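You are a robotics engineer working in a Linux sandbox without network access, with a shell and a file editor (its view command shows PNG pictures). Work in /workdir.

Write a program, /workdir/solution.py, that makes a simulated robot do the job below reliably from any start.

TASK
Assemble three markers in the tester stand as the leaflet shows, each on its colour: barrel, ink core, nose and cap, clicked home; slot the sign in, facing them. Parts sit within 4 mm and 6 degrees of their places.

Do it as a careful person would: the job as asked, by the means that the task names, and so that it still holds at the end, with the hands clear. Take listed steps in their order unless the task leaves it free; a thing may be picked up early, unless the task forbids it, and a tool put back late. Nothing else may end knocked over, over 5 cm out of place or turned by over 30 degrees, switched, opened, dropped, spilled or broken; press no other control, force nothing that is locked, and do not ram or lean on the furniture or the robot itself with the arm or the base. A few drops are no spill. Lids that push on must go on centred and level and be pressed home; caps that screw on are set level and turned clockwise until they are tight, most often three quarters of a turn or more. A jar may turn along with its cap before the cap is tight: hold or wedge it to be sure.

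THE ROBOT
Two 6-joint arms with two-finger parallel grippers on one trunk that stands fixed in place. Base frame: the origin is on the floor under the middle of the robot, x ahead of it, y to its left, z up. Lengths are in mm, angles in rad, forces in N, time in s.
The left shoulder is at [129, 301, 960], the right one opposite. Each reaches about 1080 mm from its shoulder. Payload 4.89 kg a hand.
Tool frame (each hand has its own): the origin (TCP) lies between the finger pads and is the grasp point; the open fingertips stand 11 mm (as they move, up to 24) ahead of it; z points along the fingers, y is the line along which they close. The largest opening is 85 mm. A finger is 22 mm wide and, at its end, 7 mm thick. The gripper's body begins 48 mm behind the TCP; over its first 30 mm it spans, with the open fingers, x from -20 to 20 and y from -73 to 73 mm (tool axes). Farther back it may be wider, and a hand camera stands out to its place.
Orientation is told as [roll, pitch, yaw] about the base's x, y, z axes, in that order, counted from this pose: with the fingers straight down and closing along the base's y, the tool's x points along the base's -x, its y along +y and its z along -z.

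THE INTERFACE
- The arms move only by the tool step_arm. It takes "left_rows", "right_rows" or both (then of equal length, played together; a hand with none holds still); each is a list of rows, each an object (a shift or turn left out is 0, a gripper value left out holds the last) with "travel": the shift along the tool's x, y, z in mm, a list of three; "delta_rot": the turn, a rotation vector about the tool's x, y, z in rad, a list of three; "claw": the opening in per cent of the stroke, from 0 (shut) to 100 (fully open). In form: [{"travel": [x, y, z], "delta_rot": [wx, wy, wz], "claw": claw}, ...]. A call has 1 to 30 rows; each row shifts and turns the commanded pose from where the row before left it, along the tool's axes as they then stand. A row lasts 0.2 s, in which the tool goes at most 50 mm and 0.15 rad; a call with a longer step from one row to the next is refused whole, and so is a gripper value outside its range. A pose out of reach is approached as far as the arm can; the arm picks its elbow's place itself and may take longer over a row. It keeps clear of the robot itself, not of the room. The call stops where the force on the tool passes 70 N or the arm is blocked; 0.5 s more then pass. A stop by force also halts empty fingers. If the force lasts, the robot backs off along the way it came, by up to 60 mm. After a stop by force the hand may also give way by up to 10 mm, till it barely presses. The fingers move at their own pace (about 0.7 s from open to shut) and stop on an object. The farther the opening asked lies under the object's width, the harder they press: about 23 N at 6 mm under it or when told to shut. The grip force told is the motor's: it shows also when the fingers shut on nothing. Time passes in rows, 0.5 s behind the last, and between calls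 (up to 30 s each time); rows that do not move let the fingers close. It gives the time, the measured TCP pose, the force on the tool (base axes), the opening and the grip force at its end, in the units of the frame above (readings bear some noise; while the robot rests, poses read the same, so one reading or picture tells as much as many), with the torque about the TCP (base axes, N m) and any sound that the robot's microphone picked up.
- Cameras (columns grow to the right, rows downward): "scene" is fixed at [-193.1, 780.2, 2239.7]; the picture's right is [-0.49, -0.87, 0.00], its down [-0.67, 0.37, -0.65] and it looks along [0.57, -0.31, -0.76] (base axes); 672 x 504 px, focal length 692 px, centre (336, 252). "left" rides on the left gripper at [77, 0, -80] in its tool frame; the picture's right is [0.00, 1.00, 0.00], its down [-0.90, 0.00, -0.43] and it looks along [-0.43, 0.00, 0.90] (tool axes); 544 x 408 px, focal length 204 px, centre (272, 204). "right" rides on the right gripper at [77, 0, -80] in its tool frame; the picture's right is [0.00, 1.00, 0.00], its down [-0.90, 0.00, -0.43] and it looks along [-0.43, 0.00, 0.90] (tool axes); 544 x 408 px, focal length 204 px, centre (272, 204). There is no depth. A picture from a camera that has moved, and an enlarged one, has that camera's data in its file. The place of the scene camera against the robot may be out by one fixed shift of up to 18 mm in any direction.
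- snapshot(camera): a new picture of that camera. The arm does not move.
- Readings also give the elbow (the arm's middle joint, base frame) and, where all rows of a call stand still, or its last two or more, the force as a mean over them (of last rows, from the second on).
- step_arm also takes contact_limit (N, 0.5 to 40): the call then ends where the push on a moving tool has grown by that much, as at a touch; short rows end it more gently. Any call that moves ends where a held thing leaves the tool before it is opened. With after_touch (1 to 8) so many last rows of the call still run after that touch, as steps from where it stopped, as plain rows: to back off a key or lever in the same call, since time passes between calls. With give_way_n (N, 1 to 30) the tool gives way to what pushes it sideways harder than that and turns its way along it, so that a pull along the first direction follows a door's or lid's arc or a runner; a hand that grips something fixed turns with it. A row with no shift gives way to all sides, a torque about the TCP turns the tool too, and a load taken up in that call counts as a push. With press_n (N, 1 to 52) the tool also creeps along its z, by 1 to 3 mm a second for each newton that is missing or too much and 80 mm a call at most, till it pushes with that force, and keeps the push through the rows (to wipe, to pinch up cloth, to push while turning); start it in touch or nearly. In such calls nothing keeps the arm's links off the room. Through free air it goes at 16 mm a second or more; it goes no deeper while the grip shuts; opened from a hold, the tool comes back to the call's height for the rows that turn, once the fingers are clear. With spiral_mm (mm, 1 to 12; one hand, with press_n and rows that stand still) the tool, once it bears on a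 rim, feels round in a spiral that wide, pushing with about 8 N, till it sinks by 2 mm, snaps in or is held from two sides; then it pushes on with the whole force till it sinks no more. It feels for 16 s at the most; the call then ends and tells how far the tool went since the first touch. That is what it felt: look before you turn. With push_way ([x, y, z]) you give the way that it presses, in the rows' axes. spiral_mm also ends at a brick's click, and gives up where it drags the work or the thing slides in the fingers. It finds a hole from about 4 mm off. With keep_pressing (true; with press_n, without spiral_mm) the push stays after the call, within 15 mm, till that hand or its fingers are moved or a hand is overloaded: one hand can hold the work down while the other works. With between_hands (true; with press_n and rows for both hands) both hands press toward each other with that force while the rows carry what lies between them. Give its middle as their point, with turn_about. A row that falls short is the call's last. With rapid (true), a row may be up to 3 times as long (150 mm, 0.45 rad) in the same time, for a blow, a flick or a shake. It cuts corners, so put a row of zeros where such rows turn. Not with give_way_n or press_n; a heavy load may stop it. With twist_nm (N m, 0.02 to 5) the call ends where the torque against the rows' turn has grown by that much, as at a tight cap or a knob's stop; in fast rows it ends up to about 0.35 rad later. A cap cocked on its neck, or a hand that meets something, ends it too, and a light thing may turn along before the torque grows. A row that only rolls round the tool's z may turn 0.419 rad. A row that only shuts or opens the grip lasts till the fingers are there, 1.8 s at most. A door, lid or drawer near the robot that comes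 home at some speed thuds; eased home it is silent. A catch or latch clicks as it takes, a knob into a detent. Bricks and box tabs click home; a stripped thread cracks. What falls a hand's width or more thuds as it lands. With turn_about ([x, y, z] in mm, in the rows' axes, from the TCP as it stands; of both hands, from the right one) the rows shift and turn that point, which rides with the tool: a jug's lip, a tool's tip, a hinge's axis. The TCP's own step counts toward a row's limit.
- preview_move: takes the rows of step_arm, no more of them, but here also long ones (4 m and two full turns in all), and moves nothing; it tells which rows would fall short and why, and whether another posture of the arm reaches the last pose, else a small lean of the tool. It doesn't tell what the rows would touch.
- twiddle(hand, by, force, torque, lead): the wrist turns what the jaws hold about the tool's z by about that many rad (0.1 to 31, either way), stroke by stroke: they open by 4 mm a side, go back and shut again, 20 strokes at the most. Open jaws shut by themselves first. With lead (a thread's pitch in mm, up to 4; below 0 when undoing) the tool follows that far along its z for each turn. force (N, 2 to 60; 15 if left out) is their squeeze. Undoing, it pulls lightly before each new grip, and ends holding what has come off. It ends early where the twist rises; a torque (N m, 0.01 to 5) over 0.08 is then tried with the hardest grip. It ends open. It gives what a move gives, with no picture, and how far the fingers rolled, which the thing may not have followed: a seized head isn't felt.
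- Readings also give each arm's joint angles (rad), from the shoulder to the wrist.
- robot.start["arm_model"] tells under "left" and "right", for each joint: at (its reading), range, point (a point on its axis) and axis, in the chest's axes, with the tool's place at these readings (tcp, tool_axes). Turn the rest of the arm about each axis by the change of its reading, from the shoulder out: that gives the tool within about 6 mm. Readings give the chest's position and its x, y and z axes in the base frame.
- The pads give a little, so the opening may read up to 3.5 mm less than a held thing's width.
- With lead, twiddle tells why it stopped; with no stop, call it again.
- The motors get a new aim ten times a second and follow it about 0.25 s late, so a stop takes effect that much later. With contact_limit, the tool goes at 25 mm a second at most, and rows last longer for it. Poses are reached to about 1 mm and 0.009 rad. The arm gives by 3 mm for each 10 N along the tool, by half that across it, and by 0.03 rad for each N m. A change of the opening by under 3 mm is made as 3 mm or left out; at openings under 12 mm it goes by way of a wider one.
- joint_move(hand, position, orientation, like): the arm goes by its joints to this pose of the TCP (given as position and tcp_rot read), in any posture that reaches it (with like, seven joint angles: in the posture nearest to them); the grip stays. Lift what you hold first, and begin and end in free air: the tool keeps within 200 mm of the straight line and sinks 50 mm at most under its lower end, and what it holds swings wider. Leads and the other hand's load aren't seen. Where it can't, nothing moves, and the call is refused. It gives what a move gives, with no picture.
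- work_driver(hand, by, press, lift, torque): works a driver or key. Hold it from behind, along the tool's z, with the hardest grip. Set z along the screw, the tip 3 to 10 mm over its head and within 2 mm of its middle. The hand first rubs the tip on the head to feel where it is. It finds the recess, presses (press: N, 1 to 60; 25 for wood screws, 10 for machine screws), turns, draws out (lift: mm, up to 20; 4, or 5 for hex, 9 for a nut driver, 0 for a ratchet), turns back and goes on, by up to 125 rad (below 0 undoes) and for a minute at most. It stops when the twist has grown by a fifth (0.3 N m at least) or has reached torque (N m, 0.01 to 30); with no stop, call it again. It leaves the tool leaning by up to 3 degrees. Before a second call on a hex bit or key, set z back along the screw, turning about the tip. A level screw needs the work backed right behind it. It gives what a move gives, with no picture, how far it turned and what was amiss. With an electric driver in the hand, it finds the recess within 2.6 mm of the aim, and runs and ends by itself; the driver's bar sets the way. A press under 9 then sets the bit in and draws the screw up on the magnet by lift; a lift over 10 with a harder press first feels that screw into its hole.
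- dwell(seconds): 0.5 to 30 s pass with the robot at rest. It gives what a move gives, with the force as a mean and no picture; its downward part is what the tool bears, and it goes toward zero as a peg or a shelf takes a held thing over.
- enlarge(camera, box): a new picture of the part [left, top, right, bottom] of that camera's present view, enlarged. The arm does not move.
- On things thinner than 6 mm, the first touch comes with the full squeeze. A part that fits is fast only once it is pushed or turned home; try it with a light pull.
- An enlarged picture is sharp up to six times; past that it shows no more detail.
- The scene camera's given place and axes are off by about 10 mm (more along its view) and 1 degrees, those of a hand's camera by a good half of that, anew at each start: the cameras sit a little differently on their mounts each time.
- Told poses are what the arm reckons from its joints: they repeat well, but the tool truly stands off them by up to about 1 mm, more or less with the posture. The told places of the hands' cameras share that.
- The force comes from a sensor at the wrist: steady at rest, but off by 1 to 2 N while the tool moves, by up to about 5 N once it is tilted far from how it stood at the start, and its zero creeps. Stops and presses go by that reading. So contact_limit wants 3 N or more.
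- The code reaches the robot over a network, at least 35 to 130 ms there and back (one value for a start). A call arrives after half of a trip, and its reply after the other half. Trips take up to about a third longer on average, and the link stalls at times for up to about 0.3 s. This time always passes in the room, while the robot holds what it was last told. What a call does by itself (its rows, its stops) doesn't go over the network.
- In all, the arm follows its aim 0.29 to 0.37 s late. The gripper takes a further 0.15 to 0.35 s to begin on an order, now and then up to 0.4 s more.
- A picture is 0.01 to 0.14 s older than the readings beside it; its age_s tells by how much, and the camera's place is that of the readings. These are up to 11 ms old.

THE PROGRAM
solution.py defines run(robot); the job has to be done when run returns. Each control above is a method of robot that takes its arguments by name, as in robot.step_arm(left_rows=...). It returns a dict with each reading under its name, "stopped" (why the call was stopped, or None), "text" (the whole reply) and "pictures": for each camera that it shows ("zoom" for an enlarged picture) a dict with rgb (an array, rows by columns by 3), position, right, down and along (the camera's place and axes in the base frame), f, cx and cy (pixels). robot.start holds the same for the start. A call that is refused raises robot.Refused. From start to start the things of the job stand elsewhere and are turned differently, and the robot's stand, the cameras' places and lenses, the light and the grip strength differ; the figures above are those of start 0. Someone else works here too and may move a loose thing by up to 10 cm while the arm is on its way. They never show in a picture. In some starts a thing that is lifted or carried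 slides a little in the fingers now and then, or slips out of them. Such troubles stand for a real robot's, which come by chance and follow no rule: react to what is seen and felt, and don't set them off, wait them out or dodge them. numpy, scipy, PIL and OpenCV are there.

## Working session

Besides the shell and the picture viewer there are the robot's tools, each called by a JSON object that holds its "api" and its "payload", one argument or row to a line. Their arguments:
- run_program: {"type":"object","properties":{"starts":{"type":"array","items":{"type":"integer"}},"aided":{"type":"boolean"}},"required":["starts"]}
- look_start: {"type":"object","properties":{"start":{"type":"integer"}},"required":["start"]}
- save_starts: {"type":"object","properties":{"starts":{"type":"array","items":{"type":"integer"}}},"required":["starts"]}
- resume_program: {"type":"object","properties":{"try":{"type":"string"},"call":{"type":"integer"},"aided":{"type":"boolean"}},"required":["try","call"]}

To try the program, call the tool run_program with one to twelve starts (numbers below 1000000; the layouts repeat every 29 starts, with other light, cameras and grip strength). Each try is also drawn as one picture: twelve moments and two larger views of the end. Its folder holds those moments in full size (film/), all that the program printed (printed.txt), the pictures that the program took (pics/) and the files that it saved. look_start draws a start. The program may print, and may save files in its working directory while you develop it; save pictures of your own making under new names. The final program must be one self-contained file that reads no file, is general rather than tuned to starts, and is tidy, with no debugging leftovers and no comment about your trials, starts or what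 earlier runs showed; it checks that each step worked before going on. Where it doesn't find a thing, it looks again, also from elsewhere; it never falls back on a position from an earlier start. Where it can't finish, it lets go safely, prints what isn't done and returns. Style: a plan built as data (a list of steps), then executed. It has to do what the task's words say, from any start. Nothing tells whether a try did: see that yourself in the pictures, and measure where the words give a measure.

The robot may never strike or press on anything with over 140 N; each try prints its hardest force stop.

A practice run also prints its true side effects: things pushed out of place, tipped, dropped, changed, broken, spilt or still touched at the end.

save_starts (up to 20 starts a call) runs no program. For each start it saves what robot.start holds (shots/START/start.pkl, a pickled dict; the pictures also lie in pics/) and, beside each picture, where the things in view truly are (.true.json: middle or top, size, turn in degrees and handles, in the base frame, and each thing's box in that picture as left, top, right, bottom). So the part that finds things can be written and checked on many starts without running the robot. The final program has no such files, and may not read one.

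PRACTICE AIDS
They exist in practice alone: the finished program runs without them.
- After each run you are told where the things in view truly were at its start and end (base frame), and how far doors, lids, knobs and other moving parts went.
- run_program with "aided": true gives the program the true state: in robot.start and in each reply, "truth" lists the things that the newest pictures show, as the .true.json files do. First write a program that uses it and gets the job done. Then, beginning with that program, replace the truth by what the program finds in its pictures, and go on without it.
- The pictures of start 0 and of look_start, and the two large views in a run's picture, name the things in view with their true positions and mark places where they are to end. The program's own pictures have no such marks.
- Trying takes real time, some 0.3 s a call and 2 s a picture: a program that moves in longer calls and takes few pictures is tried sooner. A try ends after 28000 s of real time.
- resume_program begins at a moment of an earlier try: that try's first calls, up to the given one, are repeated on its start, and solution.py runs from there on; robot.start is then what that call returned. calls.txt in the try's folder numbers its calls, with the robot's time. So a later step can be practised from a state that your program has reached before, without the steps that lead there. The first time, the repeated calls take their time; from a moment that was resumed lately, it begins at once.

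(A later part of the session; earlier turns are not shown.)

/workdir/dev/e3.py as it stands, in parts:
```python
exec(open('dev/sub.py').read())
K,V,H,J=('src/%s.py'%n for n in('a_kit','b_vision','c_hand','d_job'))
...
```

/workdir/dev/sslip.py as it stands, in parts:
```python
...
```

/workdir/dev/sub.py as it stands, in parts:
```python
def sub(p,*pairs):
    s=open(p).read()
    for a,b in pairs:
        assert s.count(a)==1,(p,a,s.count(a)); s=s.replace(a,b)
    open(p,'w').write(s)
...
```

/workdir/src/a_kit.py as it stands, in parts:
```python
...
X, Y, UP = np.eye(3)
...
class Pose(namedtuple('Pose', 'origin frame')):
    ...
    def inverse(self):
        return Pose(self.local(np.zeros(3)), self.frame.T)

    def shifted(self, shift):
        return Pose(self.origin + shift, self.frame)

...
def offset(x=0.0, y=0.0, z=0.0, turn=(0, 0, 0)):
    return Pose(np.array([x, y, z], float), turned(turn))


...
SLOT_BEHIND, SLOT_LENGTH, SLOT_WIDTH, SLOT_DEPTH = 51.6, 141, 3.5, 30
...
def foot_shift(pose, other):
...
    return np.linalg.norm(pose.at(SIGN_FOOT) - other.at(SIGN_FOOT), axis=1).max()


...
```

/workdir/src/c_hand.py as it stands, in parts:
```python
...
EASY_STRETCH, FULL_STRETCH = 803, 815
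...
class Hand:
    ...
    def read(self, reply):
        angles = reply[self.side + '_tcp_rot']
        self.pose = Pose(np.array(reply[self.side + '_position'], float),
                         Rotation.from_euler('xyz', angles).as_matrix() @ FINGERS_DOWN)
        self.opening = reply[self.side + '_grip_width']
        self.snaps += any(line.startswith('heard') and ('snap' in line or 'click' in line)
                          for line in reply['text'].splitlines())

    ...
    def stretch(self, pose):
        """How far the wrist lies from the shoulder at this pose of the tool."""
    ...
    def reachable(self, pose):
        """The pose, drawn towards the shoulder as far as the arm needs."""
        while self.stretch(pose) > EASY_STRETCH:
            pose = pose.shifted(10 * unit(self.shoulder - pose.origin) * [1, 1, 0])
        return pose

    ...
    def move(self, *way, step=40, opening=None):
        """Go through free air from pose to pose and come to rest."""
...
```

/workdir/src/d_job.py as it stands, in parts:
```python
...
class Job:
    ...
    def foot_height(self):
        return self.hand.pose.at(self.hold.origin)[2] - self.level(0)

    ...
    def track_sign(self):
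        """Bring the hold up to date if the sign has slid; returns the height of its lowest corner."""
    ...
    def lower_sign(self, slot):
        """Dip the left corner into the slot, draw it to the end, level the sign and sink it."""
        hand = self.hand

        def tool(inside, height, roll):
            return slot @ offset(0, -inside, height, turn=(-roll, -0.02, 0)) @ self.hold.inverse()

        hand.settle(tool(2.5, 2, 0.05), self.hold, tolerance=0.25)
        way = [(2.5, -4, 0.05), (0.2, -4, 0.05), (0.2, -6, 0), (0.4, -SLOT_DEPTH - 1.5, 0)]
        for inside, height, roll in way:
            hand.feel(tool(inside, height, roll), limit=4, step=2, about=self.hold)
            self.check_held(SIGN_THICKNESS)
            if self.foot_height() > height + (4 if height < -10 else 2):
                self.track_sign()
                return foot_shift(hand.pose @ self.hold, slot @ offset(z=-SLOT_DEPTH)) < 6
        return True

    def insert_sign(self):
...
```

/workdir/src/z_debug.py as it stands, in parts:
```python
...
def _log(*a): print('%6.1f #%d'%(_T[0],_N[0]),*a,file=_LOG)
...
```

```bash
cd /workdir; cat src/a_kit.py src/c_hand.py; cat dev/sslip.py dev/signonly.py build.sh
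```

```text
"""Assemble three markers in the tester stand and slot the sign in behind them.

The left hand does the work, guided by its own camera, the wrist force and the
microphone. Lengths are in mm, angles in rad and forces in N.
"""
from collections import namedtuple
from itertools import chain, dropwhile, product

import cv2
import numpy as np
from scipy.ndimage import gaussian_filter1d, label, map_coordinates
from scipy.optimize import least_squares
from scipy.spatial.transform import Rotation

# ------------------------------------------------------------------ geometry

X, Y, UP = np.eye(3)
FINGERS_DOWN = np.diag([-1.0, 1.0, -1.0])


def unit(vector):
    return vector / np.linalg.norm(vector)


def turned(rotation_vector):
    return Rotation.from_rotvec(rotation_vector).as_matrix()


def turn_between(start, end):
    """The rotation vector that takes one frame to another, in the first frame's axes."""
    return Rotation.from_matrix(start.T @ end).as_rotvec()


def frame_of(z, y):
    """The frame with this z axis whose y axis comes nearest to the given one."""
    x = unit(np.cross(y, z))
    return np.c_[x, np.cross(unit(z), x), unit(z)]


class Pose(namedtuple('Pose', 'origin frame')):
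    """A place and three axes; a @ b is the pose b, given in the axes of a."""

    def __matmul__(self, other):
        return Pose(self.at(other.origin), self.frame @ other.frame)

    def at(self, points):
        return self.origin + np.asarray(points) @ self.frame.T

    def local(self, points):
        return (points - self.origin) @ self.frame

    def inverse(self):
        return Pose(self.local(np.zeros(3)), self.frame.T)

    def shifted(self, shift):
        return Pose(self.origin + shift, self.frame)

    def towards(self, other, share):
        return Pose(self.origin + share * (other.origin - self.origin),
                    self.frame @ turned(share * turn_between(self.frame, other.frame)))


def grid(*spans):
    """Points that fill a box."""
    return np.array(list(product(*(np.linspace(*span, 5) for span in spans))))


def offset(x=0.0, y=0.0, z=0.0, turn=(0, 0, 0)):
    return Pose(np.array([x, y, z], float), turned(turn))


# ------------------------------------------------------------------ the kit

# A shape is a list of convex sections, given by their corners in the thing's own axes.
Section = namedtuple('Section', 'corners surface')
PLAIN, COLOURED, SHADED = range(3)


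def round_section(*outline, surface=COLOURED):
    """A body of revolution from (height, radius) pairs."""
    angles = np.linspace(0, 2 * np.pi, 48, endpoint=False)
    return Section(np.array([(r * np.cos(a), r * np.sin(a), h) for h, r in outline for a in angles]),
                   surface)


def box_section(xs, ys, zs):
    return Section(np.array(list(product(xs, ys, zs)), float), COLOURED)


def cut(shape, low):
    """What is left of a shape above a height."""
    return [Section(np.maximum(corners, [-np.inf, -np.inf, low]), surface)
            for corners, surface in shape if corners[:, 2].max() > low]


COLOURS = ('red', 'green', 'blue')

# From the part's foot:  hidden, what its rack covers; tips, where the fingertips end on it;
#                        ledge, where its full width ends.
# From the stand:        row, where it is kept; stored, the height of its foot there;
#                        entry, where the foot meets its place; seat, where the foot ends.
# click is the push that snaps it home.
Part = namedtuple('Part', 'name shape length width hidden tips ledge row stored entry seat click')

BARREL = Part('barrel',
              [round_section((0, 8.9), (1.6, 10.45), (39.4, 10.45)),
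               round_section((39.4, 10.47), (69.6, 10.47), surface=PLAIN),
               round_section((69.6, 10.45), (77.5, 10.45)),
               round_section((77.5, 8.55), (84.7, 8.55), (86, 7.25)),
               round_section((86, 6.5), surface=SHADED)],
              length=86, width=21, hidden=19, tips=58, ledge=77.5,
              row=200, stored=-39.6, entry=0, seat=-30, click=0)
CORE = Part('ink core',
            [round_section((0, 4.55), (1.55, 6.1), (92.45, 6.1), (94, 4.55))],
            length=94, width=12.4, hidden=19, tips=76, ledge=94,
            row=280, stored=-40.2, entry=56, seat=-26, click=0)
NOSE = Part('nose',
            [round_section((0, 10.45), (14, 10.45)),
             round_section((14, 8.15), (24, 8.15), (34, 4.2)),
             round_section((34, 2.45), (41, 2.45), (43.7, 1))],
            length=44, width=21, hidden=0, tips=3, ledge=14,
            row=-200, stored=-32.6, entry=68, seat=48, click=22)
CAP = Part('cap',
           [round_section((0, 10.85), (36, 10.9), (40.5, 10.35), (42, 9.1))],
           length=42, width=22.2, hidden=0, tips=16, ledge=42,
           row=-280, stored=-32.6, entry=92, seat=62, click=20)
CAP_MOUTH = [round_section((0, 7.5), surface=SHADED)]
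PARTS = (BARREL, CORE, NOSE, CAP)

# The stand's axes start in its middle ring: x towards the slot, y along the row of rings.
STAND_FRONT, STAND_HALF_LENGTH = 27, 95
RACK, HOLDER, BOARD, TABLE = -18.5, -26, -44.5, -53.5
RING_OUTER, RING_INNER, RING_PITCH = 17.1, 12.05, 58
RING = [round_section((0, RING_OUTER)), round_section((0.01, RING_INNER), surface=PLAIN)]
SLOT_BEHIND, SLOT_LENGTH, SLOT_WIDTH, SLOT_DEPTH = 51.6, 141, 3.5, 30
SLOT = [box_section((-SLOT_WIDTH / 2, SLOT_WIDTH / 2), (-SLOT_LENGTH, 0), (0,))]

# Where the racks' holes and the pegs lie along x; a peg's steps, as (radius, rise over its seat).
STORES, PEG = (-24, -99, -174), ((13, 0), (6, 8))
# What rises from the table, as (x from, x to, y from, y to, top).
BLOCKS = [
    (-199, 81, -320, 320, BOARD),
    (-STAND_FRONT, 65, -STAND_HALF_LENGTH, STAND_HALF_LENGTH, 0),
    *((-195, -3, part.row - 19, part.row + 19, RACK) for part in (BARREL, CORE)),
    *((x - radius, x + radius, part.row - radius, part.row + radius, part.stored + rise)
      for x, part, (radius, rise) in product(STORES, (NOSE, CAP), PEG)),
    (40, 80, 142, 316, HOLDER),     # the sign's holder
    (42, 66, 155, 300, 143),        # the sign
]

# The sign's axes start at the left end of its foot: x out of its back, z up its edge.
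SIGN_WIDTH, SIGN_HEIGHT, SIGN_THICKNESS, SIGN_STORED = 140, 182, 2.8, -40.3
SIGN = [box_section((-SIGN_THICKNESS / 2, SIGN_THICKNESS / 2), (-SIGN_WIDTH, 0), (0, SIGN_HEIGHT))]
SIGN_PANEL = [box_section((-SIGN_THICKNESS / 2,), (2 - SIGN_WIDTH, -2), (35, 141))]
SIGN_MIDDLE, SIGN_FOOT = (0, -SIGN_WIDTH / 2, 90), [(0, 0, 0), (0, -SIGN_WIDTH, 0)]


def waist(part):
    """The height on a part that comes to lie between the middles of the pads."""
    return part.tips + 10


def end_over_end(part, pose):
    """The pose of a part that fills the same room the other way round."""
    return pose @ offset(z=part.length, turn=np.pi * Y)


def foot_shift(pose, other):
    """How far the ends of the sign's foot move from one pose to another, at the most."""
    return np.linalg.norm(pose.at(SIGN_FOOT) - other.at(SIGN_FOOT), axis=1).max()


def station(parts):
    """The shape of one place in the stand with these parts in it."""
    return RING + cut([Section(corners + part.seat * UP, surface)
                       for part in parts for corners, surface in part.shape], 0.02)


# ------------------------------------------------------------------ the hand

STROKE, TIP_AHEAD, FINGER_HALF_WIDTH = 85, 24, 11
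WRIST_BEHIND, WRIST_LINK, WRIST_ASIDE = 242, 100, 134
EASY_STRETCH, FULL_STRETCH = 803, 815


class Trouble(Exception):
    """Something did not go as it should."""


class Lost(Trouble):
    """The thing that was held is no longer in the fingers."""


def tip_drop(frame):
    """How far the lowest corner of the nearly shut fingers lies under the tool point."""
    return TIP_AHEAD * abs(frame[2, 2]) + FINGER_HALF_WIDTH * abs(frame[2, 0])


def hand_points(opening):
    """Points of the fingertips, and of the hand behind them, in the tool's axes."""
    half = opening / 2
    tips = [grid((-FINGER_HALF_WIDTH, FINGER_HALF_WIDTH), (side * half, side * (half + 7)), (0, TIP_AHEAD))
            for side in (-1, 1)]
    rest = [grid((-x, x), (-y, y), z) for x, y, z in (
        (9, half + 14, (-12, 10)), (12, half + 24, (-48, -14)), (20, half + 35, (-78, -48)),
        (39, 45, (-180, -78)), (55, 55, (-300, -180)))]
    camera = grid((40, 100), (-25, 25), (-110, -62))
    return np.vstack(tips), np.vstack(rest + [camera])


class Hand:
    """One arm with its gripper and camera. Every move starts from the measured pose."""

    def __init__(self, robot, side):
        self.robot, self.side = robot, side
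        start = robot.start
        self.snaps = 0
        self.read(start)
        self.shoulder = (np.array(start['chest position'])
                         + np.array(start['arm_model'][side]['point'][0]) @ np.array(start['chest axes']))
        picture = start['pictures'][side]
        self.lens = picture['f'], np.array([picture['cx'], picture['cy']]), picture['rgb'].shape[1::-1]
        self.told_mount = self.pose.inverse() @ self.camera_of(picture)
        self.mount = self.told_mount
        self.cast = colour_cast(picture['rgb'])

    @staticmethod
    def camera_of(picture):
        return Pose(np.array(picture['position'], float),
                    frame_of(np.array(picture['along'], float), np.array(picture['down'], float)))

    def read(self, reply):
        angles = reply[self.side + '_tcp_rot']
        self.pose = Pose(np.array(reply[self.side + '_position'], float),
                         Rotation.from_euler('xyz', angles).as_matrix() @ FINGERS_DOWN)
        self.opening = reply[self.side + '_grip_width']
        self.snaps += any(line.startswith('heard') and ('snap' in line or 'click' in line)
                          for line in reply['text'].splitlines())

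    def play(self, rows, **options):
        """Run the rows; returns whether they ran to their end."""
        for first in range(0, len(rows), 30):
            reply = self.robot.step_arm(**{self.side + '_rows': rows[first:first + 30]}, **options)
            self.read(reply)
            if 'left the tool' in str(reply['stopped']):
                raise Lost('what was held has left the fingers')
            if reply['stopped']:
                return False
        return True

    def stretch(self, pose):
        """How far the wrist lies from the shoulder at this pose of the tool."""
        wrist = pose.at(-WRIST_BEHIND * UP) - self.shoulder
        heading = (np.arctan2(wrist[1], wrist[0])
                   + np.arcsin(min(WRIST_ASIDE / np.hypot(*wrist[:2]), 1)))
        aside = turned(heading * UP) @ Y
        link = unit(np.cross(pose.frame[:, 2], aside))
        return np.linalg.norm(wrist + WRIST_ASIDE * aside - WRIST_LINK * link)

    def reachable(self, pose):
        """The pose, drawn towards the shoulder as far as the arm needs."""
        while self.stretch(pose) > EASY_STRETCH:
            pose = pose.shifted(10 * unit(self.shoulder - pose.origin) * [1, 1, 0])
        return pose

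    def rows_along(self, way, step, about=offset()):
        """Rows through the tool's poses; the pose `about`, which rides with it, goes straight."""
        rows, last = [], self.pose
        for pose in way:
            start, end = last @ about, pose @ about
            count = int(1 + max(np.linalg.norm(pose.origin - last.origin) / step,
                                np.linalg.norm(turn_between(start.frame, end.frame)) / 0.13))
            for share in np.linspace(0, 1, count + 1)[1:]:
                here = start.towards(end, share) @ about.inverse()
                rows.append({'travel': last.local(here.origin).tolist(),
                             'delta_rot': turn_between(last.frame, here.frame).tolist()})
                last = here
        return rows

    def move(self, *way, step=40, opening=None):
        """Go through free air from pose to pose and come to rest."""
        if max(map(self.stretch, way)) > FULL_STRETCH:
            raise Trouble('a place that the hand has to go to is out of reach')
        for stage in (way, way[-1:], way[-1:]):
            rows = self.rows_along(stage, step) + [{'travel': [0, 0, 0]}] * 2
            if opening is not None:
                rows[0]['claw'] = 100 * opening / STROKE
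            if not self.play(rows):
                raise Trouble('a move was stopped on its way')
            if np.linalg.norm(self.pose.origin - way[-1].origin) < 3.5:
                return
        raise Trouble('the arm does not get to where it is sent')

    def rise(self, height, step=25):
        """Go up to a height, if the hand is under it, as straight as the reach allows."""
        if self.pose.origin[2] < height - 2:
            above = self.pose.shifted((height - self.pose.origin[2]) * UP)
            self.move(above if self.stretch(above) < FULL_STRETCH else self.reachable(above), step=step)

    def settle(self, pose, about=offset(), tolerance=0.55):
        """Move, then trim the place until the pose `about`, riding with the tool, is exact."""
        self.move(pose, step=15)
        for _ in range(4):
            error = pose.at(about.origin) - self.pose.at(about.origin)
            twist = turn_between(self.pose.frame, pose.frame)
            twist *= np.abs(twist) > 0.006
            if np.hypot(*error[:2]) < tolerance and abs(error[2]) < 0.8 and not twist.any():
                return
            travel = self.pose.frame.T @ error - np.cross(twist, about.origin)
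            self.play([{'travel': (0.7 * travel).tolist(), 'delta_rot': (0.7 * twist).tolist()}]
                      + [{'travel': [0, 0, 0]}] * 2)

    def feel(self, pose, limit=4, step=3, about=offset()):
        """Go slowly and stop at a touch; returns whether the way was free."""
        return self.play(self.rows_along([pose], step, about), contact_limit=limit)

    def press(self, force, rows=10):
        """Push straight down."""
        self.play([{'travel': [0, 0, 0]}] * rows, press_n=force,
                  push_way=(self.pose.frame.T @ -UP).tolist())

    def grip(self, opening):
        self.play([{'claw': 100 * opening / STROKE}])

    def look(self, points, margin):
        """A picture, enlarged to show one or more points with a margin round them."""
        focal, centre, size = self.lens
        local = (self.pose @ self.mount).local(np.atleast_2d(points))
        scale = focal / np.maximum(local[:, 2:], 30)
        low, high = ((local[:, :2] - margin) * scale).min(0), ((local[:, :2] + margin) * scale).max(0)
        box = np.array(size) * np.clip(((high - low) / size).max(), 1 / 6, 1)
        corner = np.clip(centre + (low + high - box) / 2, 0, size - box)
        picture = self.robot.enlarge(camera=self.side,
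                                     box=[int(v) for v in (*corner, *(corner + box))])['pictures']['zoom']
        self.pose = Pose(self.pose.origin, self.camera_of(picture).frame @ self.told_mount.frame.T)
        rgb = cv2.GaussianBlur(picture['rgb'].astype(np.float32), (0, 0), 0.8) / self.cast
        return View(rgb, self.pose @ self.mount, picture['f'],
                    np.array([picture['cx'], picture['cy']]) - 0.5)

    def aimed(self, point, frame, distance, rise=0.0):
        """The tool pose that puts a point this far before the camera, `rise` over its axis."""
        ray = self.mount.at(distance * unit(np.array([0, -rise, 1])))
        return Pose(point - frame @ ray, frame)


# ---- dev: let the sign slip on purpose, several times a run ----
import random
_rng=random.Random(); _ARM=[None]; _splay=Hand.play; TRIALS=5
def _sp(self,rows,**o):
    if _ARM[0] is not None and self.side=='left' and self.opening<6:
        for i,r in enumerate(rows):
            _ARM[0]-=np.linalg.norm(r.get('travel',[0,0,0]))
            if _ARM[0]<0:
                _ARM[0]=None; n=_rng.choice([2,2,3]); rows=[dict(r) for r in rows]
                while len(rows)<i+n+4: rows.append({'travel':[0,0,0]})
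                rows[i]['claw']=14; rows[i+n]['claw']=0
                _log('=== SLIP row',i,'of',len(rows),'n',n,'at',self.pose.origin); ok=_splay(self,rows,**o)
                if self.opening>5: _splay(self,[{'claw':0}])
                return ok
    return _splay(self,rows,**o)
Hand.play=_sp
_pw=Job.post_watch; _LEFT=[TRIALS]; _FIRST=[1]
def _p(self,pose):
    _pw(self,pose); _rng.seed(repr(pose.origin.tolist()))
    if _FIRST[0]: _FIRST[0]=0; _ARM[0]=_rng.uniform(0,50)
Job.post_watch=_p
_ins=Job.insert_sign
def _ready(self):
    self.hover_sign(); slid=self.slid
    if slid: self.regrip_sign(self.before_slot(0)); self.hover_sign()
    p=self.hand.pose@self.hold; tr=_TRUTH['tester sign']
    _log('=== READY slid',slid,'err',(p.at((0,-70,91))-tr['centre']).round(),'tilt',tr['tilt'],'hold',self.hold.inverse().origin.round())
def _i(self):
    while _LEFT[0]:
        _LEFT[0]-=1; _ready(self)
        back=self.stand@offset(53,297,13,turn=-0.06*Y)@self.hold.inverse()
        self.hand.move(self.hand.pose.shifted(4*UP),self.hand.reachable(back),step=20)
        _ARM[0]=_rng.uniform(0,200); _log('=== ARM',_ARM[0]); self.carry_sign(); _ARM[0]=None
    if _FIRST[0]==0:
        _FIRST[0]=None; _ready(self)
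        _ARM[0]=_rng.uniform(0,55); _log('=== ARM lowering',_ARM[0])
    _ins(self); _ARM[0]=None
Job.insert_sign=_i
PLAN=[s for s in PLAN if not s.what.startswith(('fit','check'))]
#!/bin/sh
cd /workdir
cat src/a_kit.py src/b_vision.py src/c_hand.py src/d_job.py > solution.py
[ "$1" = final ] || cat src/z_debug.py $1 >> solution.py
python -m py_compile solution.py && wc -l solution.py
```

```bash
cd /workdir; for s in 106 110 55 19; do echo "#### $s"; grep -E '===' runs/034_start$s/log.txt | cut -c1-200; grep -nE 'SLIP' runs/034_start$s/log.txt | tail -1 | cut -d: -f1 | while read n; do sed -n "$((n-6)),$((n+22))p" runs/034_start$s/log.txt | cut -c1-200; done; done
```

```text
#### 106
  59.4 #36 === SLIP row 3 of 9 n 2 at [942.9 527.5 898.9]
  88.8 #60 === READY slid False err [ 1. -0.  0.] tilt 2 hold [ -0. -19. 147.]
  92.9 #61 === ARM 61.94364544240418
  95.4 #64 === SLIP row 5 of 11 n 2 at [936.5 494.8 953.3]
 126.5 #88 === READY slid True err [ 0. -0.  0.] tilt 2 hold [ -0. -20. 147.]
 130.3 #89 === ARM 16.06040967951985
 130.3 #90 === SLIP row 3 of 9 n 2 at [928.  525.8 952.8]
 162.2 #114 === READY slid True err [-0.  0.  0.] tilt 2 hold [ -0. -19. 147.]
 166.0 #115 === ARM 6.317191863689509
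 166.0 #116 === SLIP row 1 of 8 n 3 at [928.5 527.7 952.7]
 162.2 #114 === READY slid True err [-0.  0.  0.] tilt 2 hold [ -0. -19. 147.]
 162.2 #115       TRUTH tester sign [932.0, 477.0, 896.0] 3 -90.0
 166.0 #115 === ARM 6.317191863689509
 166.0 #116    look 48 watch_sign
 166.0 #116     refine watch yellow d [-0.    0.98 -1.51] roll -0.1 share 0.90 rival 0.45 1.0s err [ 0.  0. -1.]
 166.0 #116    track_sign lowest 12.4 slid False
 166.0 #116 === SLIP row 1 of 8 n 3 at [928.5 527.7 952.7]
 166.0 #117       TRUTH tester sign [928.0, 485.0, 840.0] 0 -91.0
 168.7 #117    feel True err [-0.61 -0.44 -0.26] F [ 0.  -0.7  0.2] w 3.2
 168.7 #118    look 49 watch_sign
 168.7 #118     refine watch yellow d [  0.    51.73 -61.25] roll 4.5 share 0.48 rival 0.10 0.9s err [ 6.  8. -5.]
 168.7 #118    track_sign lowest -53.9 slid True
 168.7 #119       TRUTH tester sign [984.0, 488.0, 769.0] 102 -90.0
 170.5 #119    TEXT ['stopped in row 5 (left hand): the held thing left the tool; the commanded pose is now the measured one']
 170.5 #120       TRUTH tester sign [986.0, 489.0, 767.0] 106 -90.0
 171.4 #120    grip 0 w 0.0 f 19.8
 172.9 #121    grip 25 w 24.8 f 0.0
 184.6 #126    look 50 measure_sign
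 187.2 #128    look 51 measure_sign
 187.2 #128     refine measure_sign yellow d [ 1.68  2.77 -1.89] deg [ 0.21 -3.15  0.07] share 0.08 at [947.43 323.29 761.62]
 189.2 #130    look 52 overview
 191.5 #132    look 53 measure_sign
 194.1 #134    look 54 measure_sign
 194.1 #134     refine measure_sign yellow d [-6.85 -1.37  6.78] deg [-0.03  1.77  0.02] share 0.29 at [926.99 547.26 760.38]
 197.0 #136    look 55 overview
 199.4 #138    look 56 overview
 201.0 #140    look 57 measure_sign
 203.6 #142    look 58 measure_sign
 203.6 #142     refine measure_sign yellow d [ 5.61 -0.16 -6.14] deg [ 0.12 -2.54  0.1 ] share 0.20 at [935.48 525.71 746.47]
#### 110
  55.5 #33 === SLIP row 1 of 9 n 2 at [942.8 577.5 899. ]
  85.1 #59 === READY slid True err [-0. -0.  0.] tilt 3 hold [ -0. -20. 147.]
  88.8 #60 === ARM 91.67245683264494
  93.7 #65 === SLIP row 4 of 11 n 3 at [914.3 504.4 951.8]
  91.2 #63    track_sign lowest 13.4 slid False
  91.2 #64       TRUTH tester sign [917.0, 454.0, 896.0] 3 -90.0
  93.7 #64    feel True err [ 0.35  0.71 -1.05] F [-0.6 -0.1 -0.3] w 2.9
  93.7 #65    look 26 watch_sign
  93.7 #65     refine watch yellow d [ 0.    0.78 -1.89] roll 0.3 share 0.71 rival 0.43 1.0s err [ 0.  1. -1.]
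  93.7 #65    track_sign lowest 12.1 slid False
  93.7 #65 === SLIP row 4 of 11 n 3 at [914.3 504.4 951.8]
  93.7 #66       TRUTH tester sign [986.0, 593.0, 768.0] 92 -10.0
  97.7 #66    feel True err [-0.97 -0.16  0.82] F [-0.7 -0.4 -0.7] w 0.0
  98.6 #67    grip 0 w 0.0 f 24.1
  99.9 #68    grip 25 w 24.8 f 0.1
 111.7 #73    look 27 measure_sign
 114.2 #75    look 28 measure_sign
 114.2 #75     refine measure_sign yellow d [-6.04  6.24 15.56] deg [  0.23 -11.16   5.41] share 0.04 at [939.47 377.24 778.77]
 116.2 #77    look 29 overview
 118.7 #79    look 30 measure_sign
 121.2 #81    look 31 measure_sign
 121.2 #81     refine measure_sign yellow d [ 5.71 -4.26 -2.95] deg [-0.19 -0.49  5.97] share 0.10 at [1042.07  667.5   749.89]
 124.6 #83    look 32 overview
 127.0 #85    look 33 overview
 128.6 #87    look 34 measure_sign
 131.1 #89    look 35 measure_sign
 131.1 #89     refine measure_sign yellow d [-2.72 -5.34  1.28] deg [-1.26 -1.85 -5.49] share 0.04 at [917.09 612.   754.15]
 134.6 #91    look 36 overview
 137.0 #93    look 37 measure_sign
 139.5 #95    look 38 measure_sign
 139.5 #95     refine measure_sign yellow d [-8.84 -1.07 22.65] deg [  0.45   9.27 -32.1 ] share 0.02 at [972.52 509.22 812.94]
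 141.5 #97    look 39 overview
 144.8 #99    look 40 measure_sign
#### 55
  55.9 #35 === SLIP row 1 of 9 n 2 at [894.1 527.9 899.5]
  88.0 #64 === READY slid True err [1. 0. 0.] tilt 2 hold [ -0. -20. 147.]
  91.8 #65 === ARM 77.2214948176194
  96.5 #70 === SLIP row 1 of 7 n 2 at [884.3 458.6 953.9]
 121.8 #90 === READY slid True err [1. 0. 0.] tilt 2 hold [ -0. -22. 147.]
 125.6 #91 === ARM 194.45144222028165
 137.8 #102 === SLIP row 4 of 10 n 2 at [879.9 354.4 953.2]
 155.1 #118 === READY slid True err [1. 1. 1.] tilt 2 hold [ -0. -19. 147.]
 158.9 #119 === ARM 90.88315710117286
 163.7 #124 === SLIP row 4 of 11 n 3 at [885.3 461.  953.8]
 190.7 #144 === READY slid True err [1. 1. 1.] tilt 2 hold [ -0. -21. 147.]
 194.4 #145 === ARM 98.03033309770035
 199.2 #150 === SLIP row 6 of 12 n 2 at [886.2 458.1 952.7]
 228.4 #172 === READY slid True err [ 1. -0.  1.] tilt 2 hold [ -0. -22. 147.]
 232.2 #173 === ARM 135.61796662968004
 239.4 #180 === SLIP row 6 of 12 n 2 at [884.1 423.6 953.2]
 274.3 #205 === READY slid True err [ 1. -1. -1.] tilt 2 hold [ -0. -22. 148.]
 274.3 #205 === ARM lowering 38.97913877992158
 282.8 #214 === SLIP row 0 of 6 n 2 at [876.7 297.9 952.7]
 281.0 #213       TRUTH tester sign [878.0, 248.0, 896.0] 2 -90.0
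 282.8 #214    look 92 hover_sign
 282.8 #214     refine hover_sign black d [0.62 0.54 0.  ] deg [ 0. -0. -0.] share 1.00 at [897.19 321.36 793.87]
 282.8 #214     refine measure_corner white d [0.13 0.   0.  ] deg [-0. -0.  0.] share 1.00 at [882.81 318.   805.91]
 282.8 #214     refine measure_corner white d [0.   0.16 0.  ] deg [-0.  0. -0.] share 1.00 at [882.81 318.16 805.91]
 282.8 #214     refine measure_corner white d [-0.  0.  0.] deg [-0. -0.  0.] share 1.00 at [882.8  318.16 805.91]
 282.8 #214 === SLIP row 0 of 6 n 2 at [876.7 297.9 952.7]
 282.8 #215       TRUTH tester sign [895.0, 246.0, 884.0] 1 -90.0
 287.9 #217    settle err [ 0.01 -0.25  0.04] deg [-0.11 -0.27 -0.02] stretch 748
 287.9 #218       TRUTH tester sign [895.0, 245.0, 881.0] 2 -90.0
 289.4 #218    feel True err [0.39 0.36 1.89] F [-0.7  2.5  6. ] w 2.8
 289.4 #219       TRUTH tester sign [894.0, 247.0, 880.0] 4 -90.0
 290.5 #219    feel True err [-0.01  0.26 -0.71] F [-0.2  1.2  4.6] w 3.2
 290.5 #220       TRUTH tester sign [894.0, 241.0, 879.0] 5 -90.0
 291.9 #220    feel True err [-0.22  1.02  0.42] F [-0.5  2.5  6.1] w 2.8
 291.9 #221       TRUTH tester sign [894.0, 233.0, 871.0] 17 -90.0
 295.1 #221    feel False err [ 0.08 -0.18  3.42] F [-0.8  1.   1.5] w 2.8
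 295.1 #221    lower_sign True foot -28.1
 296.4 #222    grip 25 w 24.8 f 0.2
 307.6 #227    look 93 measure_sign
 310.1 #229    look 94 measure_sign
 310.1 #229     refine measure_sign yellow d [ -8.09 -11.82   1.07] deg [-0.15  0.7  10.94] share 0.21 at [888.48 309.01 764.94]
 312.1 #231    look 95 overview
 314.6 #233    look 96 measure_sign
 317.1 #235    look 97 measure_sign
 317.1 #235     refine measure_sign yellow d [1.88 1.15 3.49] deg [ 0.49 -0.76  2.71] share 0.08 at [994.86 625.3  757.37]
 320.5 #237    look 98 overview
 323.0 #239    look 99 measure_sign
 325.5 #241    look 100 measure_sign
#### 19
  59.6 #36 === SLIP row 1 of 9 n 3 at [942.3 526.4 898.8]
  90.5 #62 === READY slid True err [ 0. -0.  1.] tilt 2 hold [  0. -20. 147.]
  94.3 #63 === ARM 146.0404744812163
 104.0 #72 === SLIP row 2 of 9 n 3 at [926.4 389.1 953.9]
 101.5 #70    track_sign lowest 13.6 slid False
 101.5 #71       TRUTH tester sign [929.0, 339.0, 897.0] 3 -90.0
 104.0 #71    feel True err [-0.37 -0.18  0.51] F [0.  0.2 0. ] w 2.9
 104.0 #72    look 28 watch_sign
 104.0 #72     refine watch yellow d [-0.    0.19 -1.23] roll -0.3 share 0.74 rival 0.00 0.8s err [ 0.  0. -0.]
 104.0 #72    track_sign lowest 13.7 slid False
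 104.0 #72 === SLIP row 2 of 9 n 3 at [926.4 389.1 953.9]
 104.0 #73       TRUTH tester sign [992.0, 542.0, 765.0] 89 7.0
 106.8 #73    feel True err [ 0.3   0.23 -0.11] F [-0.1  0.1  0.3] w 0.0
 107.7 #74    grip 0 w 0.0 f 19.3
 109.2 #75    grip 25 w 24.8 f 0.0
 120.8 #80    look 29 measure_sign
 123.4 #82    look 30 measure_sign
 123.4 #82     refine measure_sign yellow d [-4.28 10.43  8.47] deg [ 0.27 -4.32  0.07] share 0.08 at [941.09 330.75 771.83]
 125.5 #84    look 31 overview
 128.0 #86    look 32 measure_sign
 130.5 #88    look 33 measure_sign
 130.5 #88     refine measure_sign yellow d [ -5.19 -10.05 -17.08] deg [-2.    2.24 15.15] share 0.07 at [1035.83  612.22  735.99]
 134.0 #90    look 34 overview
 136.4 #92    look 35 overview
 138.0 #94    look 36 measure_sign
 140.6 #96    look 37 measure_sign
 140.6 #96     refine measure_sign yellow d [-3.41 -2.68  8.94] deg [-0.1  -4.65  0.08] share 0.28 at [921.18 563.7  761.57]
 144.0 #98    look 38 overview
 146.2 #100    look 39 measure_sign
 148.8 #102    look 40 measure_sign
 148.8 #102     refine measure_sign yellow d [ 0.89 -0.48 14.75] deg [-0.48 -8.17  6.44] share 0.04 at [931.12 449.33 806.91]
 150.8 #104    look 41 overview
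 153.0 #106    look 42 overview
```

```bash
cd /workdir; cp -r src src_v5; cat > /tmp/e.py <<'EOF'
exec(open('dev/sub.py').read())
sub('src/d_job.py',
('''            if self.foot_height() > height + (4 if height < -10 else 2):
                self.track_sign()
                return foot_shift(hand.pose @ self.hold, slot @ offset(z=-SLOT_DEPTH)) < 6
        return True
''','''            if self.foot_height() > height + 2:
                break
        self.track_sign()
        return foot_shift(hand.pose @ self.hold, slot @ offset(z=-SLOT_DEPTH)) < 4
'''))
sub('dev/sslip.py',
('''        back=self.stand@offset(53,297,13,turn=-0.06*Y)@self.hold.inverse()
        self.hand.move(self.hand.pose.shifted(4*UP),self.hand.reachable(back),step=20)
        _ARM[0]=_rng.uniform(0,200)''','''        for y in range(297,150,-10):
            back=self.stand@offset(37.6+(y-67.5)/230*16.4,y,13,turn=-0.06*Y)@self.hold.inverse()
            if self.hand.stretch(back)<FULL_STRETCH-3: break
        self.hand.move(self.hand.pose.shifted(4*UP),back,step=20); _log('=== BACK to',y)
        _ARM[0]=_rng.uniform(0,y-90)'''))
EOF
python /tmp/e.py; cat dev/sub.py; cat src/z_debug.py; grep -h 'lower_sign' runs/02[3-5]*/log.txt runs/032*/log.txt 2>/dev/null | cut -c1-120 | head -40
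```

```text
def sub(p,*pairs):
    s=open(p).read()
    for a,b in pairs:
        assert s.count(a)==1,(p,a,s.count(a)); s=s.replace(a,b)
    open(p,'w').write(s)
def between(p,a,b,new):
    s=open(p).read(); i=s.index(a); j=s.index(b,i); open(p,'w').write(s[:i]+new+s[j:])


# ================= debug wrapper (development only) =================
import functools, pickle, sys, time
np.set_printoptions(precision=2, suppress=True, linewidth=200)
_LOG=open('log.txt','w',buffering=1); _VIEWS=[]; _T=[0]; _N=[0]; _TRUTH={}
def _log(*a): print('%6.1f #%d'%(_T[0],_N[0]),*a,file=_LOG)
_read=Hand.read
def _r(self,reply):
    _read(self,reply); _T[0]=reply['time_s']; self.F=np.array(reply[self.side+'_wrist_force']); self.gf=reply[self.side+'_grip_force']
    ex=[l[:220] for l in reply['text'].split('\n') if not l.startswith(('time_s','left_','right_','chest','left joints','right joints')) and 'changed by as much' not in l and l.strip()]
    if ex and reply['time_s']>0: _log('   TEXT',ex)
Hand.read=_r
_refine=refine
def refine(views,colour,shape,start,*a,**k):
    pose,share=_refine(views,colour,shape,start,*a,**k); who=sys._getframe(1).f_code.co_name
    if who=='<genexpr>': _FITS.append((share,pose,views[0]))
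    elif who not in('search','solve_mount','search_loose','match_loose','watch_sign'):
        _log('    refine',who,colour,'d',start.local(pose.origin),'deg',np.degrees(turn_between(start.frame,pose.frame)),'share %.2f'%share,'at',pose.origin)
        for v in views:
            if hasattr(v,'marks'): v.marks.append((who,v.project(border(v,shape,pose)[0])))
    return pose,share
_look=Hand.look
def _l(self,*a,**k):
    v=_look(self,*a,**k); v.marks=[]; v.who=sys._getframe(1).f_code.co_name; v.n=len(_VIEWS); _VIEWS.append((v.who,_N[0],np.clip(v.rgb,0,255).astype('uint8'),tuple(v.camera),v.focal,v.centre,v.marks,tuple(self.pose))); _log('   look',v.n,v.who); return v
Hand.look=_l
def _wrap(cls,name,after):
    f=getattr(cls,name)
    @functools.wraps(f)
    def g(self,*a,**k):
        r=f(self,*a,**k); _log('  ',name,after(self,r,*a,**k)); return r
    setattr(cls,name,g)
_wrap(Hand,'feel',lambda s,r,p,*a,**k:'%s err %s F %s w %.1f'%(r,s.pose.origin-p.origin,s.F,s.opening))
_wrap(Hand,'press',lambda s,r,f,*a,**k:'%s z %.1f F %s snaps %d'%(f,s.pose.origin[2],s.F,s.snaps))
_wrap(Hand,'grip',lambda s,r,o:'%s w %.1f f %.1f'%(o,s.opening,s.gf))
_wrap(Hand,'settle',lambda s,r,p,about=offset(),**k:'err %s deg %s stretch %.0f'%(s.pose.at(about.origin)-p.at(about.origin),np.degrees(turn_between(p.frame,s.pose.frame)),s.stretch(p)))
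_wrap(Job,'lower_in',lambda s,r,part,e:'%s %s foot %.1f'%(part.name,r,s.foot_height()))
_wrap(Job,'lower_sign',lambda s,r,e:'%s foot %.1f'%(r,s.foot_height()))
_wrap(Job,'loose_grips',lambda s,r,part,c,p:'%s n %d axis %s at %s '%(part.name,len(r),p.frame[:,2],p.at(part.length/2*UP))+(('direct %s toolz %s'%(r[0].direct,r[0].tool.frame[:,2])) if r else ''))
_wrap(Job,'match_obscured',lambda s,r,*a:['%.2f'%m for m,p in r])
_wrap(Job,'regrip_sign',lambda s,r,t:'done')
_wrap(Job,'track_sign',lambda s,r:'lowest %.1f slid %s'%(r,s.slid))
_ws=Job.watch_sign; _FITS=[]; _WG={}
def _w(self,g):
    _FITS.clear(); t=time.time(); r=_ws(self,g); s,p,v=max(_FITS,key=lambda f:f[0]); far=[x for x,q,_ in _FITS if np.linalg.norm(q.origin-p.origin)>5]
    v.marks.append(('w',v.project(border(v,SIGN_PANEL,p)[0]))); _EXTRA[v.n]=('sign',tuple(g),dict(_TRUTH))
    tr=_TRUTH.get('tester sign')
    _log('    refine watch yellow d',g.local(p.at(SIGN_MIDDLE))-SIGN_MIDDLE,'roll %.1f'%np.degrees(turn_between(g.frame,p.frame)[0]),'share %.2f'%s,'rival %.2f'%max(far+[0]),'%.1fs'%(time.time()-t),'err',(p.at((0,-70,91))-tr['centre']).round() if tr else '')
    return r
Job.watch_sign=_w
_wrap(Job,'shove',lambda s,r,*a:'done')
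_wrap(Job,'close_on',lambda s,r,*a:r)
_wrap(Job,'excess',lambda s,r,part,c:'%s %s %s'%(c,part.name,r))
_wrap(Job,'take',lambda s,r,part,c,p:'%s %s %s'%(c,part.name,r))
_wrap(Job,'spot_part',lambda s,r,v,part,c:'%s %s view %d %s'%(c,part.name,v.n,[p.origin.round().tolist() for p in r]))
_wrap(Job,'spot_stand',lambda s,r,v,h:'%s %s'%(r,s.stand.origin if r else h))
_solve=solve_mount
def solve_mount(*a):
    r=_solve(*a); _log('mount',r[0].origin,np.degrees(turn_between(np.eye(3),r[0].frame)),'stand',r[1].origin,np.degrees(turn_between(np.eye(3),r[1].frame)),'scatter %.2f'%r[2]); return r
_sl=search_loose
def search_loose(views,colour,shape,cells):
    near=sys._getframe(1).f_locals['point']; t=time.time(); r=best_first(_sl(views,colour,shape,cells)); _log('    search_loose near',near.round(),'%.1fs'%(time.time()-t),[('%.2f'%m,p.frame[:,2].round(2).tolist()) for m,p in r[:4]])
    for v in views:
        if r: v.marks.append(('l',v.project(border(v,shape,r[0][1])[0])))
        v.marks.append(('truth',np.zeros((0,2)))); _EXTRA[v.n]=(colour,[p.name for p in PARTS if p.shape is shape][0],near,dict(_TRUTH))
    return r
_EXTRA={}
class _Robot:
    def __init__(s,r): s._r=r; s.start=r.start; s.Refused=r.Refused
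    def __getattr__(s,n):
        f=getattr(s._r,n)
        def g(**k):
            _N[0]+=1; r=f(**k)
            for t in r.get('truth',[]):
                o=_TRUTH.get(t['name'])
                if o and np.abs(np.array(o['centre'])-t['centre']).max()>1.5: _log('      TRUTH',t['name'],t['centre'],t['tilt'],t['yaw'])
                _TRUTH[t['name']]=t
            return r
        return g
_run=run
def run(robot):
    try: _run(_Robot(robot))
    finally: pickle.dump(_VIEWS,open('views.pkl','wb')); pickle.dump(_EXTRA,open('extra.pkl','wb'))
 538.9 #324    lower_sign True foot -31.0
 530.4 #315    lower_sign True foot -31.0
 798.9 #468    lower_sign True foot -30.5
 599.0 #364    lower_sign True foot -30.8
 560.1 #325    lower_sign False foot 11.0
 585.0 #342    lower_sign True foot -29.7
 543.9 #321    lower_sign True foot -30.1
 623.6 #359    lower_sign True foot -31.0
 566.8 #341    lower_sign True foot -29.6
 694.4 #403    lower_sign True foot -30.7
 528.3 #323    lower_sign True foot -30.9
 546.7 #312    lower_sign True foot -31.0
 527.8 #314    lower_sign True foot -31.2
 715.2 #429    lower_sign True foot -30.5
 610.4 #378    lower_sign True foot -30.4
  82.6 #56    lower_sign True foot -30.8
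  90.2 #61    lower_sign True foot -31.9
  91.1 #65    lower_sign True foot -30.4
```

```bash
cd /workdir; ./build.sh "dev/sslip.py dev/signonly.py"
```

```text
1632 solution.py
```

{"api": "run_program", "payload": {
  "starts": [106,110,55,19],
  "aided": true
}}

```text
start 106: the program ran to its end; ended at 178 s after 121 calls; force stops 0; side effects: none; picture: runs/035_start106/film.png
truly, at the start (base frame, mm): red marker barrel middle [870.0, 450.0, 796.0], turned -90.0 degrees; red ink core middle [795.0, 530.0, 800.0], turned -90.0 degrees; green marker barrel middle [720.0, 450.0, 796.0], turned -90.0 degrees; green ink core middle [870.0, 530.0, 800.0], turned -90.0 degrees; blue marker barrel middle [795.0, 450.0, 796.0], turned -90.0 degrees; blue ink core middle [720.0, 530.0, 800.0], turned -90.0 degrees; tester sign middle [946.0, 477.0, 844.0], turned -90.0 degrees; red marker nose middle [870.0, 50.0, 783.0], turned -90.0 degrees; red jumbo cap middle [720.0, -30.0, 782.0], turned -90.0 degrees; green marker nose middle [795.0, 50.0, 783.0], turned -90.0 degrees; green jumbo cap middle [870.0, -30.0, 782.0], turned -90.0 degrees; blue marker nose middle [720.0, 50.0, 783.0], turned -90.0 degrees; blue jumbo cap middle [795.0, -30.0, 782.0], turned -90.0 degrees; marker kit board middle [835.0, 250.0, 757.0], turned -90.0 degrees
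truly, at the end (base frame, mm): red marker barrel middle [866.0, 450.0, 797.0], turned -90.0 degrees; red ink core middle [795.0, 530.0, 800.0], turned -90.0 degrees; green marker barrel middle [720.0, 450.0, 796.0], turned -90.0 degrees; green ink core middle [865.0, 530.0, 800.0], turned -90.0 degrees; blue marker barrel middle [795.0, 450.0, 796.0], turned -90.0 degrees; blue ink core middle [720.0, 530.0, 800.0], turned -90.0 degrees; tester sign middle [882.0, 479.0, 823.0], turned -91.0 degrees; red marker nose middle [870.0, 50.0, 783.0], turned -90.0 degrees; red jumbo cap middle [720.0, -30.0, 782.0], turned -90.0 degrees; green marker nose middle [795.0, 50.0, 783.0], turned -90.0 degrees; green jumbo cap middle [870.0, -30.0, 782.0], turned -90.0 degrees; blue marker nose middle [720.0, 50.0, 783.0], turned -90.0 degrees; blue jumbo cap middle [795.0, -30.0, 782.0], turned -90.0 degrees; marker kit board middle [835.0, 250.0, 757.0], turned -90.0 degrees; tester stand middle [913.0, 250.0, 771.0], turned -90.0 degrees
The sign slipped in the fingers.
Could not slot the sign in: it is nowhere to be seen standing.
Not done: slot the sign in.

start 110: the program ran to its end; ended at 280 s after 203 calls; force stops 0; side effects: none; picture: runs/035_start110/film.png
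truly, at the start (base frame, mm): red marker barrel middle [870.0, 500.0, 796.0], turned -90.0 degrees; red ink core middle [795.0, 580.0, 800.0], turned -90.0 degrees; green marker barrel middle [720.0, 500.0, 796.0], turned -90.0 degrees; green ink core middle [870.0, 580.0, 800.0], turned -90.0 degrees; blue marker barrel middle [795.0, 500.0, 796.0], turned -90.0 degrees; blue ink core middle [720.0, 580.0, 800.0], turned -90.0 degrees; tester sign middle [946.0, 527.0, 844.0], turned -90.0 degrees; red marker nose middle [870.0, 100.0, 783.0], turned -90.0 degrees; red jumbo cap middle [720.0, 20.0, 782.0], turned -90.0 degrees; green marker nose middle [795.0, 100.0, 783.0], turned -90.0 degrees; green jumbo cap middle [870.0, 20.0, 782.0], turned -90.0 degrees; blue marker nose middle [720.0, 100.0, 783.0], turned -90.0 degrees; blue jumbo cap middle [795.0, 20.0, 782.0], turned -90.0 degrees; marker kit board middle [835.0, 300.0, 757.0], turned -90.0 degrees
truly, at the end (base frame, mm): red marker barrel middle [866.0, 501.0, 797.0], turned -90.0 degrees; red ink core middle [795.0, 580.0, 800.0], turned -90.0 degrees; green marker barrel middle [720.0, 500.0, 796.0], turned -90.0 degrees; green ink core middle [865.0, 580.0, 800.0], turned -90.0 degrees; blue marker barrel middle [795.0, 500.0, 796.0], turned -90.0 degrees; blue ink core middle [720.0, 580.0, 800.0], turned -90.0 degrees; tester sign middle [895.0, 578.0, 807.0], turned 180.0 degrees; red marker nose middle [870.0, 100.0, 783.0], turned -90.0 degrees; red jumbo cap middle [720.0, 20.0, 782.0], turned -90.0 degrees; green marker nose middle [795.0, 100.0, 783.0], turned -90.0 degrees; green jumbo cap middle [870.0, 20.0, 782.0], turned -90.0 degrees; blue marker nose middle [720.0, 100.0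, 783.0], turned -90.0 degrees; blue jumbo cap middle [795.0, 20.0, 782.0], turned -90.0 degrees; marker kit board middle [835.0, 300.0, 757.0], turned -90.0 degrees; tester stand middle [913.0, 300.0, 771.0], turned -90.0 degrees
The sign slipped in the fingers.
Could not slot the sign in: it is nowhere to be seen standing.
Not done: slot the sign in.

start 55: the program ran to its end; ended at 211 s after 150 calls; force stops 0; side effects: none; picture: runs/035_start55/film.png
truly, at the start (base frame, mm): red marker barrel middle [820.0, 450.0, 796.0], turned -90.0 degrees; red ink core middle [745.0, 530.0, 800.0], turned -90.0 degrees; green marker barrel middle [670.0, 450.0, 796.0], turned -90.0 degrees; green ink core middle [820.0, 530.0, 800.0], turned -90.0 degrees; blue marker barrel middle [745.0, 450.0, 796.0], turned -90.0 degrees; blue ink core middle [670.0, 530.0, 800.0], turned -90.0 degrees; tester sign middle [896.0, 477.0, 844.0], turned -90.0 degrees; red marker nose middle [820.0, 50.0, 783.0], turned -90.0 degrees; red jumbo cap middle [670.0, -30.0, 782.0], turned -90.0 degrees; green marker nose middle [745.0, 50.0, 783.0], turned -90.0 degrees; green jumbo cap middle [820.0, -30.0, 782.0], turned -90.0 degrees; blue marker nose middle [670.0, 50.0, 783.0], turned -90.0 degrees; blue jumbo cap middle [745.0, -30.0, 782.0], turned -90.0 degrees; marker kit board middle [785.0, 250.0, 757.0], turned -90.0 degrees
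truly, at the end (base frame, mm): red marker barrel middle [820.0, 450.0, 796.0], turned -90.0 degrees; red ink core middle [745.0, 530.0, 800.0], turned -90.0 degrees; green marker barrel middle [670.0, 450.0, 796.0], turned -90.0 degrees; green ink core middle [820.0, 530.0, 800.0], turned -90.0 degrees; blue marker barrel middle [745.0, 450.0, 796.0], turned -90.0 degrees; blue ink core middle [670.0, 530.0, 800.0], turned -90.0 degrees; tester sign middle [976.0, 440.0, 762.0], turned -60.0 degrees; red marker nose middle [820.0, 50.0, 783.0], turned -90.0 degrees; red jumbo cap middle [670.0, -30.0, 782.0], turned -90.0 degrees; green marker nose middle [745.0, 50.0, 783.0], turned -90.0 degrees; green jumbo cap middle [820.0, -30.0, 782.0], turned -90.0 degrees; blue marker nose middle [670.0, 50.0, 783.0], turned -90.0 degrees; blue jumbo cap middle [745.0, -30.0, 782.0], turned -90.0 degrees; marker kit board middle [785.0, 250.0, 757.0], turned -90.0 degrees; tester stand middle [863.0, 250.0, 771.0], turned -90.0 degrees
The sign slipped in the fingers.
Could not slot the sign in: it is nowhere to be seen standing.
Not done: slot the sign in.

start 19: the program ran to its end; ended at 305 s after 214 calls; force stops 0; side effects: none; picture: runs/035_start19/film.png
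truly, at the start (base frame, mm): red marker barrel middle [870.0, 450.0, 796.0], turned -90.0 degrees; red ink core middle [795.0, 530.0, 800.0], turned -90.0 degrees; green marker barrel middle [720.0, 450.0, 796.0], turned -90.0 degrees; green ink core middle [870.0, 530.0, 800.0], turned -90.0 degrees; blue marker barrel middle [795.0, 450.0, 796.0], turned -90.0 degrees; blue ink core middle [720.0, 530.0, 800.0], turned -90.0 degrees; tester sign middle [946.0, 477.0, 844.0], turned -90.0 degrees; red marker nose middle [870.0, 50.0, 783.0], turned -90.0 degrees; red jumbo cap middle [720.0, -30.0, 782.0], turned -90.0 degrees; green marker nose middle [795.0, 50.0, 783.0], turned -90.0 degrees; green jumbo cap middle [870.0, -30.0, 782.0], turned -90.0 degrees; blue marker nose middle [720.0, 50.0, 783.0], turned -90.0 degrees; blue jumbo cap middle [795.0, -30.0, 782.0], turned -90.0 degrees
truly, at the end (base frame, mm): red marker barrel middle [865.0, 450.0, 797.0], turned -90.0 degrees; red ink core middle [795.0, 530.0, 800.0], turned -90.0 degrees; green marker barrel middle [720.0, 450.0, 796.0], turned -90.0 degrees; green ink core middle [865.0, 530.0, 800.0], turned -90.0 degrees; blue marker barrel middle [795.0, 450.0, 796.0], turned -90.0 degrees; blue ink core middle [720.0, 530.0, 800.0], turned -90.0 degrees; tester sign middle [881.0, 470.0, 823.0], turned -92.0 degrees; red marker nose middle [870.0, 50.0, 783.0], turned -90.0 degrees; red jumbo cap middle [720.0, -30.0, 782.0], turned -90.0 degrees; green marker nose middle [795.0, 50.0, 783.0], turned -90.0 degrees; green jumbo cap middle [870.0, -30.0, 782.0], turned -90.0 degrees; blue marker nose middle [720.0, 50.0, 783.0], turned -90.0 degrees; blue jumbo cap middle [795.0, -30.0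, 782.0], turned -90.0 degrees; marker kit board middle [835.0, 250.0, 757.0], turned -90.0 degrees; tester stand middle [913.0, 250.0, 771.0], turned -90.0 degrees
The sign slipped in the fingers.
Could not slot the sign in: it is nowhere to be seen standing.
Not done: slot the sign in.
```

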